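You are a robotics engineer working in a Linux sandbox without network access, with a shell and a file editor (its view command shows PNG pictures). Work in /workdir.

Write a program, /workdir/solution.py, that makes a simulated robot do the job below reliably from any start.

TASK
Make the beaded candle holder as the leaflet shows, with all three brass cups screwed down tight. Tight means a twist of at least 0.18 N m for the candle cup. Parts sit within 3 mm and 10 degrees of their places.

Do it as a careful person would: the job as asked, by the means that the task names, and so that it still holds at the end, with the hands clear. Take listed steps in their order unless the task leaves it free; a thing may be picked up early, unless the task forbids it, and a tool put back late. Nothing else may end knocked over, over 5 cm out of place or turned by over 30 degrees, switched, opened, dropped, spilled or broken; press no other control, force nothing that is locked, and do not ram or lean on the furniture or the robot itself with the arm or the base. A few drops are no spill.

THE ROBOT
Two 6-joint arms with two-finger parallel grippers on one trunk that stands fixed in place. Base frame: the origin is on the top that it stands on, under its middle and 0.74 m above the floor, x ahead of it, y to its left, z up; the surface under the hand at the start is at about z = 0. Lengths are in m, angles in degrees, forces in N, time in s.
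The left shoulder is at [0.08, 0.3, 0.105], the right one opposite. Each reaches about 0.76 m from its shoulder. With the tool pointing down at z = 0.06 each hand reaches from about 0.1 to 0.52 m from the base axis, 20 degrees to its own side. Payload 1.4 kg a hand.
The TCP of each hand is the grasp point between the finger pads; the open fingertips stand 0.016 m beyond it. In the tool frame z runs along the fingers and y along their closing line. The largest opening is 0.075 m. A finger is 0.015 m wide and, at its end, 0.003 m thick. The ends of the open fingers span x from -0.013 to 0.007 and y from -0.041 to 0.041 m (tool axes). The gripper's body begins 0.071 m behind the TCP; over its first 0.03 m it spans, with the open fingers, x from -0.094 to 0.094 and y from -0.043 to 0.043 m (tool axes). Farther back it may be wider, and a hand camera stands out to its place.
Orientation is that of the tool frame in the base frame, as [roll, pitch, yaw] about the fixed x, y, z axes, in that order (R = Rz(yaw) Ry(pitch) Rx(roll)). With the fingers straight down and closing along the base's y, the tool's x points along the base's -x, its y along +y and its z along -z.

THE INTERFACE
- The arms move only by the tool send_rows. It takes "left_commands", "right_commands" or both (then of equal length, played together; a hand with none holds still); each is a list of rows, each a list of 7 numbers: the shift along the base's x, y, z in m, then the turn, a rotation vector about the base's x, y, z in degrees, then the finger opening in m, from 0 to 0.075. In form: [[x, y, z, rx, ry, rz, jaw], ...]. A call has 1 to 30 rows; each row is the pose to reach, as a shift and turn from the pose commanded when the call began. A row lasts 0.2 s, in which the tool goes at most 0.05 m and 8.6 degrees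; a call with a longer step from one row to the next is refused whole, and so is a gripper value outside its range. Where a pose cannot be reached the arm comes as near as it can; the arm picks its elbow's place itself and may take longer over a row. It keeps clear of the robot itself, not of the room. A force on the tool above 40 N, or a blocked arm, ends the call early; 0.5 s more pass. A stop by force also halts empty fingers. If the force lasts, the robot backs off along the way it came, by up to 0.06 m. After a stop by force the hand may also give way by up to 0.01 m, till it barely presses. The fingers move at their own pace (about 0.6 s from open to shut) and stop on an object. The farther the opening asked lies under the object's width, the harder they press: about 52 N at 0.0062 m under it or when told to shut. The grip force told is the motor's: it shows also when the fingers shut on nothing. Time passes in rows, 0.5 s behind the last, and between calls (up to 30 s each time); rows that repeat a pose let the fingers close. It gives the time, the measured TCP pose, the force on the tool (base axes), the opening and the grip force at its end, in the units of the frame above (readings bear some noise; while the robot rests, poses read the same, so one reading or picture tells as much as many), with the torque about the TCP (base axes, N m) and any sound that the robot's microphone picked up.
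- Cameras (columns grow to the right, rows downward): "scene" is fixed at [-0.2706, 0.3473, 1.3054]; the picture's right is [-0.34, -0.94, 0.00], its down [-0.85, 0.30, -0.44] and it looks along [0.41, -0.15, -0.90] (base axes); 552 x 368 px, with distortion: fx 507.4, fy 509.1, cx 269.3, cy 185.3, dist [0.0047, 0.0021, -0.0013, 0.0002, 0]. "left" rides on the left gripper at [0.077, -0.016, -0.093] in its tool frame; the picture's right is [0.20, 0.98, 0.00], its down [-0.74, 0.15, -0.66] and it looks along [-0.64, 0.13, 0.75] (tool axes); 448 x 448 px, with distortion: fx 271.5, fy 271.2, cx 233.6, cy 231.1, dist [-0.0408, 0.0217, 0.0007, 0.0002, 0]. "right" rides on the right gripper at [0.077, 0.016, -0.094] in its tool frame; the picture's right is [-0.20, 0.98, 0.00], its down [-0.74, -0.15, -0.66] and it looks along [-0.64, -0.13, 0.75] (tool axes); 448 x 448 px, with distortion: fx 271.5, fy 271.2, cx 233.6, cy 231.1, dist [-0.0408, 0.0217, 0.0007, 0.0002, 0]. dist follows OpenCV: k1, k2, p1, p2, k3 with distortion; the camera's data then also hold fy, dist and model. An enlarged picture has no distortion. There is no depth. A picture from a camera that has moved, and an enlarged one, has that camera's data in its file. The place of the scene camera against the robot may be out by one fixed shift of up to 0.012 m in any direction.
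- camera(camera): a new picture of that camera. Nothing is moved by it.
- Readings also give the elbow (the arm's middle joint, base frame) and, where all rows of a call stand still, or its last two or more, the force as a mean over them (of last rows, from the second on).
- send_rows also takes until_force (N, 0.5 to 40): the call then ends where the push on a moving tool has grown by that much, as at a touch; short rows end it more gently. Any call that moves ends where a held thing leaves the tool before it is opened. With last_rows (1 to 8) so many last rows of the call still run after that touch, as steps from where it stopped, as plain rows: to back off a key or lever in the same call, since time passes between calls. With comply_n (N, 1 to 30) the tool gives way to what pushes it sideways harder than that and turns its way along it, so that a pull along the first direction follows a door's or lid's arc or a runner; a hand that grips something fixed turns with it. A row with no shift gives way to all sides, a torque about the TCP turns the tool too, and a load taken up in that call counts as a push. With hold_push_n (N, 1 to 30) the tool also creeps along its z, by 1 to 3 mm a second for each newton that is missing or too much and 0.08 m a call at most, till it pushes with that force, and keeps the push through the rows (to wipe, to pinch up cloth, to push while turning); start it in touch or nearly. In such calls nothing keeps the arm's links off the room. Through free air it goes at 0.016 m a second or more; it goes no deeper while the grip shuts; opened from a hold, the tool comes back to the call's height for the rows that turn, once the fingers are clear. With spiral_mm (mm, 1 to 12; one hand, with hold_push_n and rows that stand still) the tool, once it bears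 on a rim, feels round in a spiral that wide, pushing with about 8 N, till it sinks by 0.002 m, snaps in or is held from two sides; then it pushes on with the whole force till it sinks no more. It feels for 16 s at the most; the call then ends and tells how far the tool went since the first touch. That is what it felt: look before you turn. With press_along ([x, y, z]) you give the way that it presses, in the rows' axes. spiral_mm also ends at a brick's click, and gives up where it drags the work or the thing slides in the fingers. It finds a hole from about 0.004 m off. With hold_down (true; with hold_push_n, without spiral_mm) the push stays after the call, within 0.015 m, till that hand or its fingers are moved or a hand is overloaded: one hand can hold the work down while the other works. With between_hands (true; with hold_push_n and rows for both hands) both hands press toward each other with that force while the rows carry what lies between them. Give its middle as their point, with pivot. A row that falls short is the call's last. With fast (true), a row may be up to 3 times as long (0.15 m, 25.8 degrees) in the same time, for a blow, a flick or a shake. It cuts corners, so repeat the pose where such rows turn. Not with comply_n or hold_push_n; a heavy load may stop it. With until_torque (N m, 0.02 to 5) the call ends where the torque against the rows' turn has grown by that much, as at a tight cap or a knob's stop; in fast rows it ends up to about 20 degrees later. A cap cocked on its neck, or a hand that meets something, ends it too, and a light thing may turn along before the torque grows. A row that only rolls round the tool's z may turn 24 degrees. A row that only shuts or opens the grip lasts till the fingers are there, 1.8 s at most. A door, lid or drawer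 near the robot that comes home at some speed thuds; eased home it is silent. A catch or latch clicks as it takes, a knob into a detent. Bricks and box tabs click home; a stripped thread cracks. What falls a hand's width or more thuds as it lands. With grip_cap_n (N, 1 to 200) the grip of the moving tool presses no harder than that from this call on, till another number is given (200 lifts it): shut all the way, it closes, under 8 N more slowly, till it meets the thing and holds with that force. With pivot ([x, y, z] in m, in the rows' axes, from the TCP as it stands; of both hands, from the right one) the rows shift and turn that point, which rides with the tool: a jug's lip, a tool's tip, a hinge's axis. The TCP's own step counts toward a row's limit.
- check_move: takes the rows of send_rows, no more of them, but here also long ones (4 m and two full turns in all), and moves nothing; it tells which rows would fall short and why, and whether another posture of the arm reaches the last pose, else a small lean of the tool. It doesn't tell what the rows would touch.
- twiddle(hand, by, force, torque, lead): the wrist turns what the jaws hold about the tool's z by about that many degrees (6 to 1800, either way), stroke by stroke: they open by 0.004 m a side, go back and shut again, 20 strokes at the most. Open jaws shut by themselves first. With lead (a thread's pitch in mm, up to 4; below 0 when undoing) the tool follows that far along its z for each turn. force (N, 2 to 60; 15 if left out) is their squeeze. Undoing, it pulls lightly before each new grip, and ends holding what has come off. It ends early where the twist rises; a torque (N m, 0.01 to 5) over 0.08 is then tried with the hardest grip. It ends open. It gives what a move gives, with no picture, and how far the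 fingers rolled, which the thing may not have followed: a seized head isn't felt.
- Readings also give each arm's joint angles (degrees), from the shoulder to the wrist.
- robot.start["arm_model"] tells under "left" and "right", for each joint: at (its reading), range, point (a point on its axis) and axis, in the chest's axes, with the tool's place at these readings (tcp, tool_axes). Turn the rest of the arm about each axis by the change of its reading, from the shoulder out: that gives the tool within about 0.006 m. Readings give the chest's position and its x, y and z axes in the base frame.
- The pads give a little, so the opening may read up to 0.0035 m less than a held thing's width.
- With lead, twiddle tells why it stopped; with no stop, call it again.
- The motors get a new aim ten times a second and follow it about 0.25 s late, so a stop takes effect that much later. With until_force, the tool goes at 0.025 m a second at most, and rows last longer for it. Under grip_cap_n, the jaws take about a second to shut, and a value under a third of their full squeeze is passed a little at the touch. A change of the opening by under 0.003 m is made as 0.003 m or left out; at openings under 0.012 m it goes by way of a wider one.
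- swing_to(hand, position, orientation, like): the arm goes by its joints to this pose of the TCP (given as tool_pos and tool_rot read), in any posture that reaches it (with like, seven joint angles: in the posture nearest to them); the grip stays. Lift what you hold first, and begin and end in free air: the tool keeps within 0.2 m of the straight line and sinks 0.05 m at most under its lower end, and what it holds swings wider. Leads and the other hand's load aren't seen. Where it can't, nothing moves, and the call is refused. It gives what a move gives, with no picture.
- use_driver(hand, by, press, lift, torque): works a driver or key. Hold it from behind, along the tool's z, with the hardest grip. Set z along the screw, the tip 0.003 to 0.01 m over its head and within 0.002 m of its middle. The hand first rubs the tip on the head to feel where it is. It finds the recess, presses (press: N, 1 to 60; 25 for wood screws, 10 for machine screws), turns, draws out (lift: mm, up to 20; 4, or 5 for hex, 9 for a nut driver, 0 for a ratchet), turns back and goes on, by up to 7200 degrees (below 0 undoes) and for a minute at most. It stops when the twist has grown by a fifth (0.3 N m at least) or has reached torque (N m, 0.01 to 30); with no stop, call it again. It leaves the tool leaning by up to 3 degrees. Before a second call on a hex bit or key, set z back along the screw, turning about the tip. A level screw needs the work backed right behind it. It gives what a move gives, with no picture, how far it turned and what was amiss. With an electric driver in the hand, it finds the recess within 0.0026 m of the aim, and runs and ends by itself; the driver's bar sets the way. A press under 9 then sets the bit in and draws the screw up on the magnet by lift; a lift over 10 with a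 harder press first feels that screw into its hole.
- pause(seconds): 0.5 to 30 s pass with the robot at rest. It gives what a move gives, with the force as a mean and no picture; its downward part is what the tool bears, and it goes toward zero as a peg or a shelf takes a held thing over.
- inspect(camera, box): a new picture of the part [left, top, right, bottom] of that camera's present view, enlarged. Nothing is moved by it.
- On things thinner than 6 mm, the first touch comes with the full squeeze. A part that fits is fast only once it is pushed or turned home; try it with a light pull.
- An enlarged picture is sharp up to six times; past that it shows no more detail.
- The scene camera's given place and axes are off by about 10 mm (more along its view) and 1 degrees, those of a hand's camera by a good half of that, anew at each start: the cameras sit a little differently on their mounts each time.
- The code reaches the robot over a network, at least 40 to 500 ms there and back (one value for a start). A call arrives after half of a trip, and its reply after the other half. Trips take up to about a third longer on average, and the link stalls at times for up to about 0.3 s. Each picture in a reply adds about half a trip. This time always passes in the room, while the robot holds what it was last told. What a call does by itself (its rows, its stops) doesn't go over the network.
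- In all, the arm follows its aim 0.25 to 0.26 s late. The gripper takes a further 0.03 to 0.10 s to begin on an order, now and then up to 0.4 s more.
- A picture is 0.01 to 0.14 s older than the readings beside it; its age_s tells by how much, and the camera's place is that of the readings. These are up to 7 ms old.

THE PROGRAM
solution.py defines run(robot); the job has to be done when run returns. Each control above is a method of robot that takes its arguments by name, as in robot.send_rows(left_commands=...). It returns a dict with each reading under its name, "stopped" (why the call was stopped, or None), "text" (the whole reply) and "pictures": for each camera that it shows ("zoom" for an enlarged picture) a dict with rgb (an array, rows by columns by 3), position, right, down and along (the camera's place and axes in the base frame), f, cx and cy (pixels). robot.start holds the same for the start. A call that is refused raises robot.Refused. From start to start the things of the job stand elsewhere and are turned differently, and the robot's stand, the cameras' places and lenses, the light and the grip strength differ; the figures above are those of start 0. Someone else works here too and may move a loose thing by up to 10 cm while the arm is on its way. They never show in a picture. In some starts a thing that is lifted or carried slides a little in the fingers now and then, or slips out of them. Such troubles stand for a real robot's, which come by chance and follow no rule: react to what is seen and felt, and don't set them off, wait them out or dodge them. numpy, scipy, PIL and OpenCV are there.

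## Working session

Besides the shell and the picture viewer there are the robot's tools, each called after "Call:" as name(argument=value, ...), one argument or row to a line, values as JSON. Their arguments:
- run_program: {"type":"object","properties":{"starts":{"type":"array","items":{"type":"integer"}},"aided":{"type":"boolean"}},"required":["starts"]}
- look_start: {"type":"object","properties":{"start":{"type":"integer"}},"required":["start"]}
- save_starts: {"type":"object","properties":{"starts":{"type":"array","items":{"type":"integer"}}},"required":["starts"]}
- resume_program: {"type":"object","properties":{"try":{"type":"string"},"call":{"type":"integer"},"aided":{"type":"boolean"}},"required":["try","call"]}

Start 0 reads:
time_s: 0.0
left_tool_pos: [0.3962, 0.2969, 0.1189]
left_tool_rot: [-179.8, -1.0, 180.0]
left_wrist_force: [-0.1, -0.1, -0.1]
left_moment: [-0.01, 0.0, 0.0]
left_opening: 0.075
left_grasp_force: 0.0
left_joint angles: [0.4, 25.2, 0.0, 75.2, 80.5, 89.8, 0.3]
left_elbow: [0.193, 0.2989, 0.3441]
right_tool_pos: [0.3866, -0.2212, 0.124]
right_tool_rot: [-180.0, -1.2, -179.9]
right_wrist_force: [0.0, -0.5, 0.2]
right_moment: [-0.02, -0.01, 0.01]
right_opening: 0.075
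right_grasp_force: 0.0
right_joint angles: [11.9, 25.2, 0.0, 74.1, 81.9, 89.7, 11.9]
right_elbow: [0.1898, -0.2731, 0.3441]
chest position: [0.0002, 0.0002, 0.1052]
chest axes: [[1.0, 0.0, 0.0], [0.0, 1.0, 0.0], [0.0, 0.0, 1.0]]
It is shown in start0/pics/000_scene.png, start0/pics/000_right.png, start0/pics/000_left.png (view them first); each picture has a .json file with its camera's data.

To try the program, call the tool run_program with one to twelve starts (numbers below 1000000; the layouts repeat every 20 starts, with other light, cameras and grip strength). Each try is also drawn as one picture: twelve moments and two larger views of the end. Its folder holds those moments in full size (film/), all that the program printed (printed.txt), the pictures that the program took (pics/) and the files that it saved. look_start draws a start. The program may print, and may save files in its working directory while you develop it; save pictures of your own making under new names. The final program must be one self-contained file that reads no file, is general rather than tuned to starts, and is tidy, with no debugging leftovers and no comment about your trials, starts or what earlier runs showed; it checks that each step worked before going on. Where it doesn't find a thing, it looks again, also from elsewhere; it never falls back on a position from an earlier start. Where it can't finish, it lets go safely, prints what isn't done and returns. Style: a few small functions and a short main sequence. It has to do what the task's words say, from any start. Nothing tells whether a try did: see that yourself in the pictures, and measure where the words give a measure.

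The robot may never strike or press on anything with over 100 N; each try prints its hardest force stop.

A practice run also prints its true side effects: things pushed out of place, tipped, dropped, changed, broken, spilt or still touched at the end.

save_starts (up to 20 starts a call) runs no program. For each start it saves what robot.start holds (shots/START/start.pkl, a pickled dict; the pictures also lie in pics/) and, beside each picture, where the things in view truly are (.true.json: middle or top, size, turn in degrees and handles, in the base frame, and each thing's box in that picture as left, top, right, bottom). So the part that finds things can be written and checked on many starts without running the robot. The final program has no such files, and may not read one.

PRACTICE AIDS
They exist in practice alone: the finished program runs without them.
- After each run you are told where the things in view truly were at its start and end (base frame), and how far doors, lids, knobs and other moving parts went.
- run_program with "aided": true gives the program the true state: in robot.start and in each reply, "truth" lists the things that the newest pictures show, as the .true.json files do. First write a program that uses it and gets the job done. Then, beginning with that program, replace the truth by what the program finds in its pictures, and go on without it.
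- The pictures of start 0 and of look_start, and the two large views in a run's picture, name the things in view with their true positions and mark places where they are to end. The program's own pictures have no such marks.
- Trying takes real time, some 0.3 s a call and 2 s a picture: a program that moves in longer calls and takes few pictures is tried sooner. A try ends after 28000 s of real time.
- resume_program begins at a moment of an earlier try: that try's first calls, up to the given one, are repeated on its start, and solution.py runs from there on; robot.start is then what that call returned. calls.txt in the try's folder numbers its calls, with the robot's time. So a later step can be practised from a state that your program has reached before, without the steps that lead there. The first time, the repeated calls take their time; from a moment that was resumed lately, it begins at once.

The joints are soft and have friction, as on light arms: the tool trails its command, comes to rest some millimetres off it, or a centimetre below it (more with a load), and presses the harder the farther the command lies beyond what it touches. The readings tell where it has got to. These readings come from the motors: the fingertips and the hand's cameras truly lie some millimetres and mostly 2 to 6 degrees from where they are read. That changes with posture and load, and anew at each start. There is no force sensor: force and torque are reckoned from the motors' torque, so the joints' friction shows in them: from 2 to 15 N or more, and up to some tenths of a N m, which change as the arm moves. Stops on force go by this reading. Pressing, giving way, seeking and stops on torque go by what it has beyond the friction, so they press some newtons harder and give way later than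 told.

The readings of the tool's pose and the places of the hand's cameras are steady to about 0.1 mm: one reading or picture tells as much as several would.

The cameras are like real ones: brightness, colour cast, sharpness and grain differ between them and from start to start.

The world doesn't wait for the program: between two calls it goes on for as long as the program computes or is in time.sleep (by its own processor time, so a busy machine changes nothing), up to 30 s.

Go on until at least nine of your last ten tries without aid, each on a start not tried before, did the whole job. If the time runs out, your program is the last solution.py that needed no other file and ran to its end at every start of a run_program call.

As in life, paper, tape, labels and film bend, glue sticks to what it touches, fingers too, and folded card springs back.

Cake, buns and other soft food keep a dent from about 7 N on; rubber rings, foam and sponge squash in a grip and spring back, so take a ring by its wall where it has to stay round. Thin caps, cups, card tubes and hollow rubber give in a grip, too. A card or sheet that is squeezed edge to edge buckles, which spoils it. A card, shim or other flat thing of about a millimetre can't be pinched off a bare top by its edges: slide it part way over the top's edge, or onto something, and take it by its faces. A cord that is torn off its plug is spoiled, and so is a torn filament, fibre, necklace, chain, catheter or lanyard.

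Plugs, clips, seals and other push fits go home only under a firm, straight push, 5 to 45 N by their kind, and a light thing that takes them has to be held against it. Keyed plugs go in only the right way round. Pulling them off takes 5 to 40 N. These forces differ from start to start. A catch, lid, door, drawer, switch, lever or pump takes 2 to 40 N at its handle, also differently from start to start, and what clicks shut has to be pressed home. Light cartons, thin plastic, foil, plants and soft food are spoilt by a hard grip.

```bash
cd /workdir; ls -laR . | head -50; for f in start0/pics/*.json; do echo $f; cat $f; echo; done; nproc; python3 -V
```

```text
.:
total 16
drwxr-xr-x  4 agent agent 4096 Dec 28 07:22 .
drwxr-xr-x 22 root  root  4096 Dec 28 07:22 ..
drwxr-xr-x  2 agent agent 4096 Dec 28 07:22 pics
drwxr-xr-x  3 agent agent 4096 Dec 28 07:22 start0

./pics:
total 8
drwxr-xr-x 2 agent agent 4096 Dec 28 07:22 .
drwxr-xr-x 4 agent agent 4096 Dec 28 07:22 ..

./start0:
total 12
drwxr-xr-x 3 agent agent 4096 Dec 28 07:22 .
drwxr-xr-x 4 agent agent 4096 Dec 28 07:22 ..
drwxr-xr-x 2 agent agent 4096 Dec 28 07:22 pics

./start0/pics:
total 884
drwxr-xr-x 2 agent agent   4096 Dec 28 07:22 .
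drwxr-xr-x 3 agent agent   4096 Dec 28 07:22 ..
-rw-r--r-- 1 agent agent    276 Jan  1  1970 000_left.json
-rw-r--r-- 1 agent agent 304723 Jan  1  1970 000_left.png
-rw-r--r-- 1 agent agent    278 Jan  1  1970 000_right.json
-rw-r--r-- 1 agent agent 244062 Jan  1  1970 000_right.png
-rw-r--r-- 1 agent agent    275 Jan  1  1970 000_scene.json
-rw-r--r-- 1 agent agent 328989 Jan  1  1970 000_scene.png
start0/pics/000_left.json
{"position": [0.3209, 0.2811, 0.2144], "right": [-0.2024, 0.9793, 0.0022], "down": [0.7502, 0.1536, 0.6431], "along": [0.6295, 0.1319, -0.7658], "f": 271.5, "cx": 233.6, "cy": 231.1, "fy": 271.2, "dist": [-0.0408, 0.0217, 0.0007, 0.0002, 0], "model": "radial", "age_s": 0.038}
start0/pics/000_right.json
{"position": [0.3113, -0.2047, 0.219], "right": [0.2019, 0.9794, -0.0021], "down": [0.7532, -0.1539, 0.6395], "along": [0.6261, -0.1308, -0.7687], "f": 271.5, "cx": 233.6, "cy": 231.1, "fy": 271.2, "dist": [-0.0408, 0.0217, 0.0007, 0.0002, 0], "model": "radial", "age_s": 0.049}
start0/pics/000_scene.json
{"position": [-0.2706, 0.3473, 1.3054], "right": [-0.3362, -0.9418, 0.0], "down": [-0.846, 0.302, -0.4393], "along": [0.4138, -0.1477, -0.8983], "f": 507.4, "cx": 269.3, "cy": 185.3, "fy": 509.1, "dist": [0.0047, 0.0021, -0.0013, 0.0002, 0], "model": "radial", "age_s": 0.03}
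2
Python 3.13.15
```

View /workdir/start0/pics/000_scene.png

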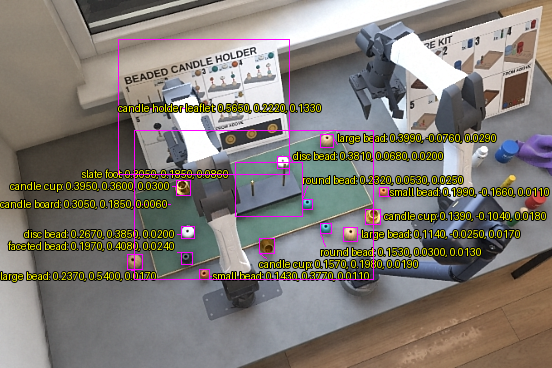

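View /workdir/start0/pics/000_right.png

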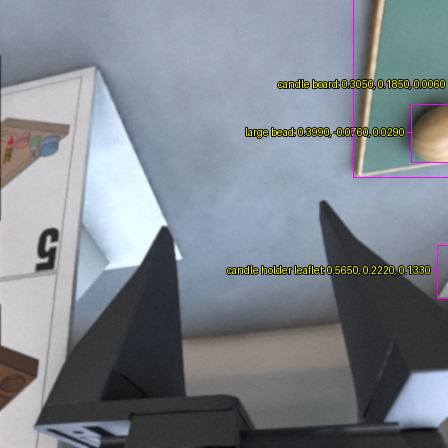

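View /workdir/start0/pics/000_left.png

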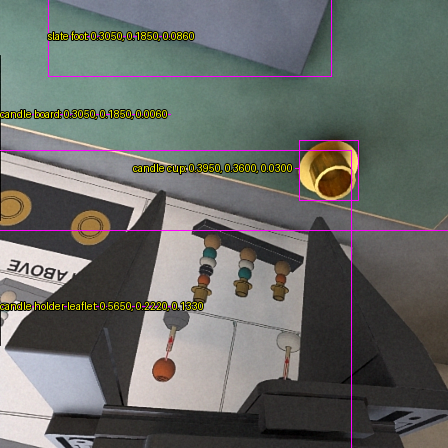

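Call:
save_starts(
  starts=[0,1,2,3,4,5,6,7,8,9,10,11,12,13,14,15,16,17,18,19],
)

```text
shots/0: start.pkl, pics/000_scene.true.json, pics/000_right.true.json, pics/000_left.true.json
shots/1: start.pkl, pics/000_scene.true.json, pics/000_right.true.json, pics/000_left.true.json
shots/2: start.pkl, pics/000_scene.true.json, pics/000_right.true.json, pics/000_left.true.json
shots/3: start.pkl, pics/000_scene.true.json, pics/000_right.true.json, pics/000_left.true.json
shots/4: start.pkl, pics/000_scene.true.json, pics/000_right.true.json, pics/000_left.true.json
shots/5: start.pkl, pics/000_scene.true.json, pics/000_right.true.json, pics/000_left.true.json
shots/6: start.pkl, pics/000_scene.true.json, pics/000_right.true.json, pics/000_left.true.json
shots/7: start.pkl, pics/000_scene.true.json, pics/000_right.true.json, pics/000_left.true.json
shots/8: start.pkl, pics/000_scene.true.json, pics/000_right.true.json, pics/000_left.true.json
shots/9: start.pkl, pics/000_scene.true.json, pics/000_right.true.json, pics/000_left.true.json
shots/10: start.pkl, pics/000_scene.true.json, pics/000_right.true.json, pics/000_left.true.json
shots/11: start.pkl, pics/000_scene.true.json, pics/000_right.true.json, pics/000_left.true.json
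shots/12: start.pkl, pics/000_scene.true.json, pics/000_right.true.json, pics/000_left.true.json
shots/13: start.pkl, pics/000_scene.true.json, pics/000_right.true.json, pics/000_left.true.json
shots/14: start.pkl, pics/000_scene.true.json, pics/000_right.true.json, pics/000_left.true.json
shots/15: start.pkl, pics/000_scene.true.json, pics/000_right.true.json, pics/000_left.true.json
shots/16: start.pkl, pics/000_scene.true.json, pics/000_right.true.json, pics/000_left.true.json
shots/17: start.pkl, pics/000_scene.true.json, pics/000_right.true.json, pics/000_left.true.json
shots/18: start.pkl, pics/000_scene.true.json, pics/000_right.true.json, pics/000_left.true.json
shots/19: start.pkl, pics/000_scene.true.json, pics/000_right.true.json, pics/000_left.true.json
```

Call:
look_start(
  start=1,
)

```text
time_s: 0.0
left_tool_pos: [0.397, 0.2967, 0.1241]
left_tool_rot: [-179.9, -0.8, 180.0]
left_wrist_force: [0.3, -0.8, -0.7]
left_moment: [-0.03, -0.01, -0.03]
left_opening: 0.0751
left_grasp_force: 0.1
left_joint angles: [0.4, 25.3, 0.0, 73.9, 81.6, 89.9, 0.4]
left_elbow: [0.193, 0.2991, 0.3441]
right_tool_pos: [0.3875, -0.2209, 0.122]
right_tool_rot: [180.0, -1.4, -179.9]
right_wrist_force: [-0.6, -0.5, -0.2]
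right_moment: [0.02, 0.01, 0.0]
right_opening: 0.0751
right_grasp_force: 0.2
right_joint angles: [11.9, 25.5, 0.0, 74.1, 81.7, 89.7, 11.8]
right_elbow: [0.1909, -0.2721, 0.3431]
chest position: [-0.0, 0.0, 0.1049]
chest axes: [[1.0, 0.0, 0.0], [0.0, 1.0, 0.0], [0.0, 0.0, 1.0]]
pictures: runs/002_start1/pics/000_scene.png, runs/002_start1/pics/000_right.png, runs/002_start1/pics/000_left.png
```

```bash
cd /workdir; ls shots/0 shots/0/pics; cat shots/0/pics/000_scene.true.json; python3 -c "
import pickle
d=pickle.load(open('shots/0/start.pkl','rb'))
for k,v in d.items():
    if k=='pictures':
        for c,p in v.items(): print(c,{a:(b if a!='rgb' else b.shape) for a,b in p.items()})
    else: print(k,':',v)
"
```

```text
shots/0:
pics
start.pkl

shots/0/pics:
000_left.json
000_left.png
000_left.true.json
000_right.json
000_right.png
000_right.true.json
000_scene.json
000_scene.png
000_scene.true.json
{"time_s": 0.0, "things": [{"name": "large bead", "centre": [0.399, -0.076, 0.029], "size": [0.038, 0.036, 0.033], "yaw": 160.0, "tilt": 0, "foot_top_z": [0.012, 0.045], "box": [320, 134, 333, 147]}, {"name": "small bead", "centre": [0.143, 0.377, 0.011], "size": [0.026, 0.024, 0.021], "yaw": 54.0, "tilt": 0, "foot_top_z": [0.0, 0.021], "box": [199, 269, 209, 279]}, {"name": "large bead", "centre": [0.237, 0.54, 0.017], "size": [0.038, 0.036, 0.033], "yaw": -95.0, "tilt": 0, "foot_top_z": [0.0, 0.033], "box": [127, 254, 142, 269]}, {"name": "disc bead", "centre": [0.381, 0.068, 0.02], "size": [0.036, 0.034, 0.016], "yaw": -86.0, "tilt": 0, "foot_top_z": [0.012, 0.028], "box": [277, 156, 289, 168]}, {"name": "round bead", "centre": [0.232, 0.053, 0.025], "size": [0.03, 0.029, 0.026], "yaw": -120.0, "tilt": 0, "foot_top_z": [0.012, 0.038], "box": [302, 199, 312, 209]}, {"name":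 "large bead", "centre": [0.114, -0.025, 0.017], "size": [0.038, 0.036, 0.033], "yaw": 179.0, "tilt": 0, "foot_top_z": [0.0, 0.033], "box": [343, 227, 357, 241]}, {"name": "round bead", "centre": [0.153, 0.03, 0.013], "size": [0.03, 0.029, 0.026], "yaw": -104.0, "tilt": 0, "foot_top_z": [0.0, 0.026], "box": [320, 223, 331, 233]}, {"name": "disc bead", "centre": [0.267, 0.385, 0.02], "size": [0.036, 0.034, 0.016], "yaw": 167.0, "tilt": 0, "foot_top_z": [0.012, 0.028], "box": [181, 226, 194, 238]}, {"name": "faceted bead", "centre": [0.197, 0.408, 0.024], "size": [0.03, 0.029, 0.024], "yaw": 139.0, "tilt": 0, "foot_top_z": [0.012, 0.036], "box": [181, 252, 192, 264]}, {"name": "small bead", "centre": [0.199, -0.166, 0.011], "size": [0.026, 0.024, 0.021], "yaw": -147.0, "tilt": 0, "foot_top_z": [0.0, 0.021], "box": [379, 187, 388, 196]}, {"name": "candle cup", "centre": [0.157, 0.198, 0.019], "size": [0.043, 0.043, 0.036], "yaw": 54.0, "tilt": 46, "foot_top_z": [-0.015, 0.054], "box": [259, 238, 274, 253]}, {"name": "candle cup", "centre": [0.395, 0.36, 0.03], "size": [0.043, 0.043, 0.036], "yaw": -18.0, "tilt": 0, "foot_top_z": [0.012, 0.048], "box": [176, 180, 190, 195]}, {"name": "candle cup", "centre": [0.139, -0.104, 0.018], "size": [0.043, 0.043, 0.036], "yaw": -100.0, "tilt": 0, "foot_top_z": [0.0, 0.036], "box": [365, 209, 380, 224]}, {"name": "slate foot", "centre": [0.305, 0.185, 0.086], "size": [0.26, 0.075, 0.149], "yaw": -90.0, "tilt": 0, "foot_top_z": [0.012, 0.161], "box": [235, 162, 302, 216]}, {"name": "candle holder leaflet", "centre": [0.565, 0.222, 0.133], "size": [0.42, 0.193, 0.265], "yaw": -93.0, "tilt": 0, "foot_top_z": [0.0, 0.265], "box": [118, 39, 289, 174]}, {"name": "candle board", "centre": [0.305, 0.185, 0.006], "size": [0.62, 0.26, 0.012], "yaw":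 -90.0, "tilt": 0, "foot_top_z": [0.0, 0.012], "box": [134, 130, 373, 279]}]}stopped : None
text : time_s: 0.0
left_tool_pos: [0.3962, 0.2969, 0.1189]
left_tool_rot: [-179.8, -1.0, 180.0]
left_wrist_force: [-0.1, -0.1, -0.1]
left_moment: [-0.01, 0.0, 0.0]
left_opening: 0.075
left_grasp_force: 0.0
left_joint angles: [0.4, 25.2, 0.0, 75.2, 80.5, 89.8, 0.3]
left_elbow: [0.193, 0.2989, 0.3441]
right_tool_pos: [0.3866, -0.2212, 0.124]
right_tool_rot: [-180.0, -1.2, -179.9]
right_wrist_force: [0.0, -0.5, 0.2]
right_moment: [-0.02, -0.01, 0.01]
right_opening: 0.075
right_grasp_force: 0.0
right_joint angles: [11.9, 25.2, 0.0, 74.1, 81.9, 89.7, 11.9]
right_elbow: [0.1898, -0.2731, 0.3441]
chest position: [0.0002, 0.0002, 0.1052]
chest axes: [[1.0, 0.0, 0.0], [0.0, 1.0, 0.0], [0.0, 0.0, 1.0]]
time_s : 0.0
left_tool_pos : [0.3962, 0.2969, 0.1189]
left_tool_rot : [-179.8, -1.0, 180.0]
left_wrist_force : [-0.1, -0.1, -0.1]
left_moment : [-0.01, 0.0, 0.0]
left_opening : 0.075
left_grasp_force : 0.0
left_joint angles : [0.4, 25.2, 0.0, 75.2, 80.5, 89.8, 0.3]
left_elbow : [0.193, 0.2989, 0.3441]
right_tool_pos : [0.3866, -0.2212, 0.124]
right_tool_rot : [-180.0, -1.2, -179.9]
right_wrist_force : [0.0, -0.5, 0.2]
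right_moment : [-0.02, -0.01, 0.01]
right_opening : 0.075
right_grasp_force : 0.0
right_joint angles : [11.9, 25.2, 0.0, 74.1, 81.9, 89.7, 11.9]
right_elbow : [0.1898, -0.2731, 0.3441]
chest position : [0.0002, 0.0002, 0.1052]
chest axes : [[1.0, 0.0, 0.0], [0.0, 1.0, 0.0], [0.0, 0.0, 1.0]]
scene {'position': array([-0.2706,  0.3473,  1.3054]), 'right': array([-0.3362, -0.9418,  0.    ]), 'down': array([-0.846 ,  0.302 , -0.4393]), 'along': array([ 0.4138, -0.1477, -0.8983]), 'f': 507.4, 'cx': 269.3, 'cy': 185.3, 'fy': 509.1, 'dist': array([ 0.0047,  0.0021, -0.0013,  0.0002,  0.    ]), 'model': 'radial', 'age_s': 0.03, 'rgb': (368, 552, 3)}
right {'position': array([ 0.3113, -0.2047,  0.219 ]), 'right': array([ 0.2019,  0.9794, -0.0021]), 'down': array([ 0.7532, -0.1539,  0.6395]), 'along': array([ 0.6261, -0.1308, -0.7687]), 'f': 271.5, 'cx': 233.6, 'cy': 231.1, 'fy': 271.2, 'dist': array([-0.0408,  0.0217,  0.0007,  0.0002,  0.    ]), 'model': 'radial', 'age_s': 0.049, 'rgb': (448, 448, 3)}
left {'position': array([0.3209, 0.2811, 0.2144]), 'right': array([-0.2024,  0.9793,  0.0022]), 'down': array([0.7502, 0.1536, 0.6431]), 'along': array([ 0.6295,  0.1319, -0.7658]), 'f': 271.5, 'cx': 233.6, 'cy': 231.1, 'fy': 271.2, 'dist': array([-0.0408,  0.0217,  0.0007,  0.0002,  0.    ]), 'model': 'radial', 'age_s': 0.038, 'rgb': (448, 448, 3)}
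arm_model : {'left': {'at': [0.37, 25.23, 0.0, 75.23, 80.53, 89.77, 0.34], 'range': [[-148.0, 173.0], [-88.0, 118.0], [0.0, 0.0], [2.0, 175.0], [-88.0, 88.0], [2.0, 178.0], [-118.0, 118.0]], 'point': [[0.06, 0.3, -0.0409], [0.08, 0.2998, 0.0], [0.08, 0.2998, 0.0], [0.1925, 0.2991, 0.2388], [0.4444, 0.2975, 0.2534], [0.4826, 0.2973, 0.1787], [0.4425, 0.2974, 0.1441]], 'axis': [[0.0, 0.0, -1.0], [0.0065, 1.0, 0.0], [0.0, 0.0, 0.0], [0.0065, 1.0, 0.0], [0.0065, 1.0, 0.0], [0.9998, -0.0065, -0.0173], [0.0173, 0.004, 0.9998]], 'slides': [False, False, False, False, False, False, False], 'tcp': [0.3962, 0.2969, 0.0139], 'tool_axes': [[-0.9999, 0.0006, 0.0173], [0.0005, 1.0, -0.004], [-0.0173, -0.004, -0.9998]]}, 'right': {'at': [11.92, 25.24, 0.0, 74.07, 81.9, 89.75, 11.86], 'range': [[-148.0, 173.0], [-88.0, 118.0], [0.0, 0.0], [2.0, 175.0], [-88.0, 88.0], [2.0, 178.0], [-118.0, 118.0]], 'point': [[0.06, -0.3, -0.0409], [0.0796, -0.2958, 0.0], [0.0796, -0.2958, 0.0], [0.1897, -0.2726, 0.2388], [0.4358, -0.2207, 0.2584], [0.4729, -0.2129, 0.1836], [0.4335, -0.221, 0.1491]], 'axis': [[0.0, 0.0, 1.0], [-0.2065, 0.9784, 0.0], [0.0, 0.0, 0.0], [-0.2065, 0.9784, 0.0], [-0.2065, 0.9784, 0.0], [-0.9782, -0.2065, 0.0212], [-0.0216, 0.0, -0.9998]], 'slides': [False, False, False, False, False, False, False], 'tcp': [0.3867, -0.2211, 0.0191], 'tool_axes': [[-0.9998, -0.001, 0.0216], [-0.001, 1.0, 0.0], [-0.0216, 0.0, -0.9998]]}}
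```

```bash
cd /workdir; python3 -c "
from PIL import Image
for k in range(0,20,6):
    W=Image.new('RGB',(552*3,368*2))
    for i in range(6):
        if k+i<20: W.paste(Image.open(f'shots/{k+i}/pics/000_scene.png'),((i%3)*552,(i//3)*368))
    W.save(f'pics/scenes{k}.png')
"
```

```text
(no output)
```

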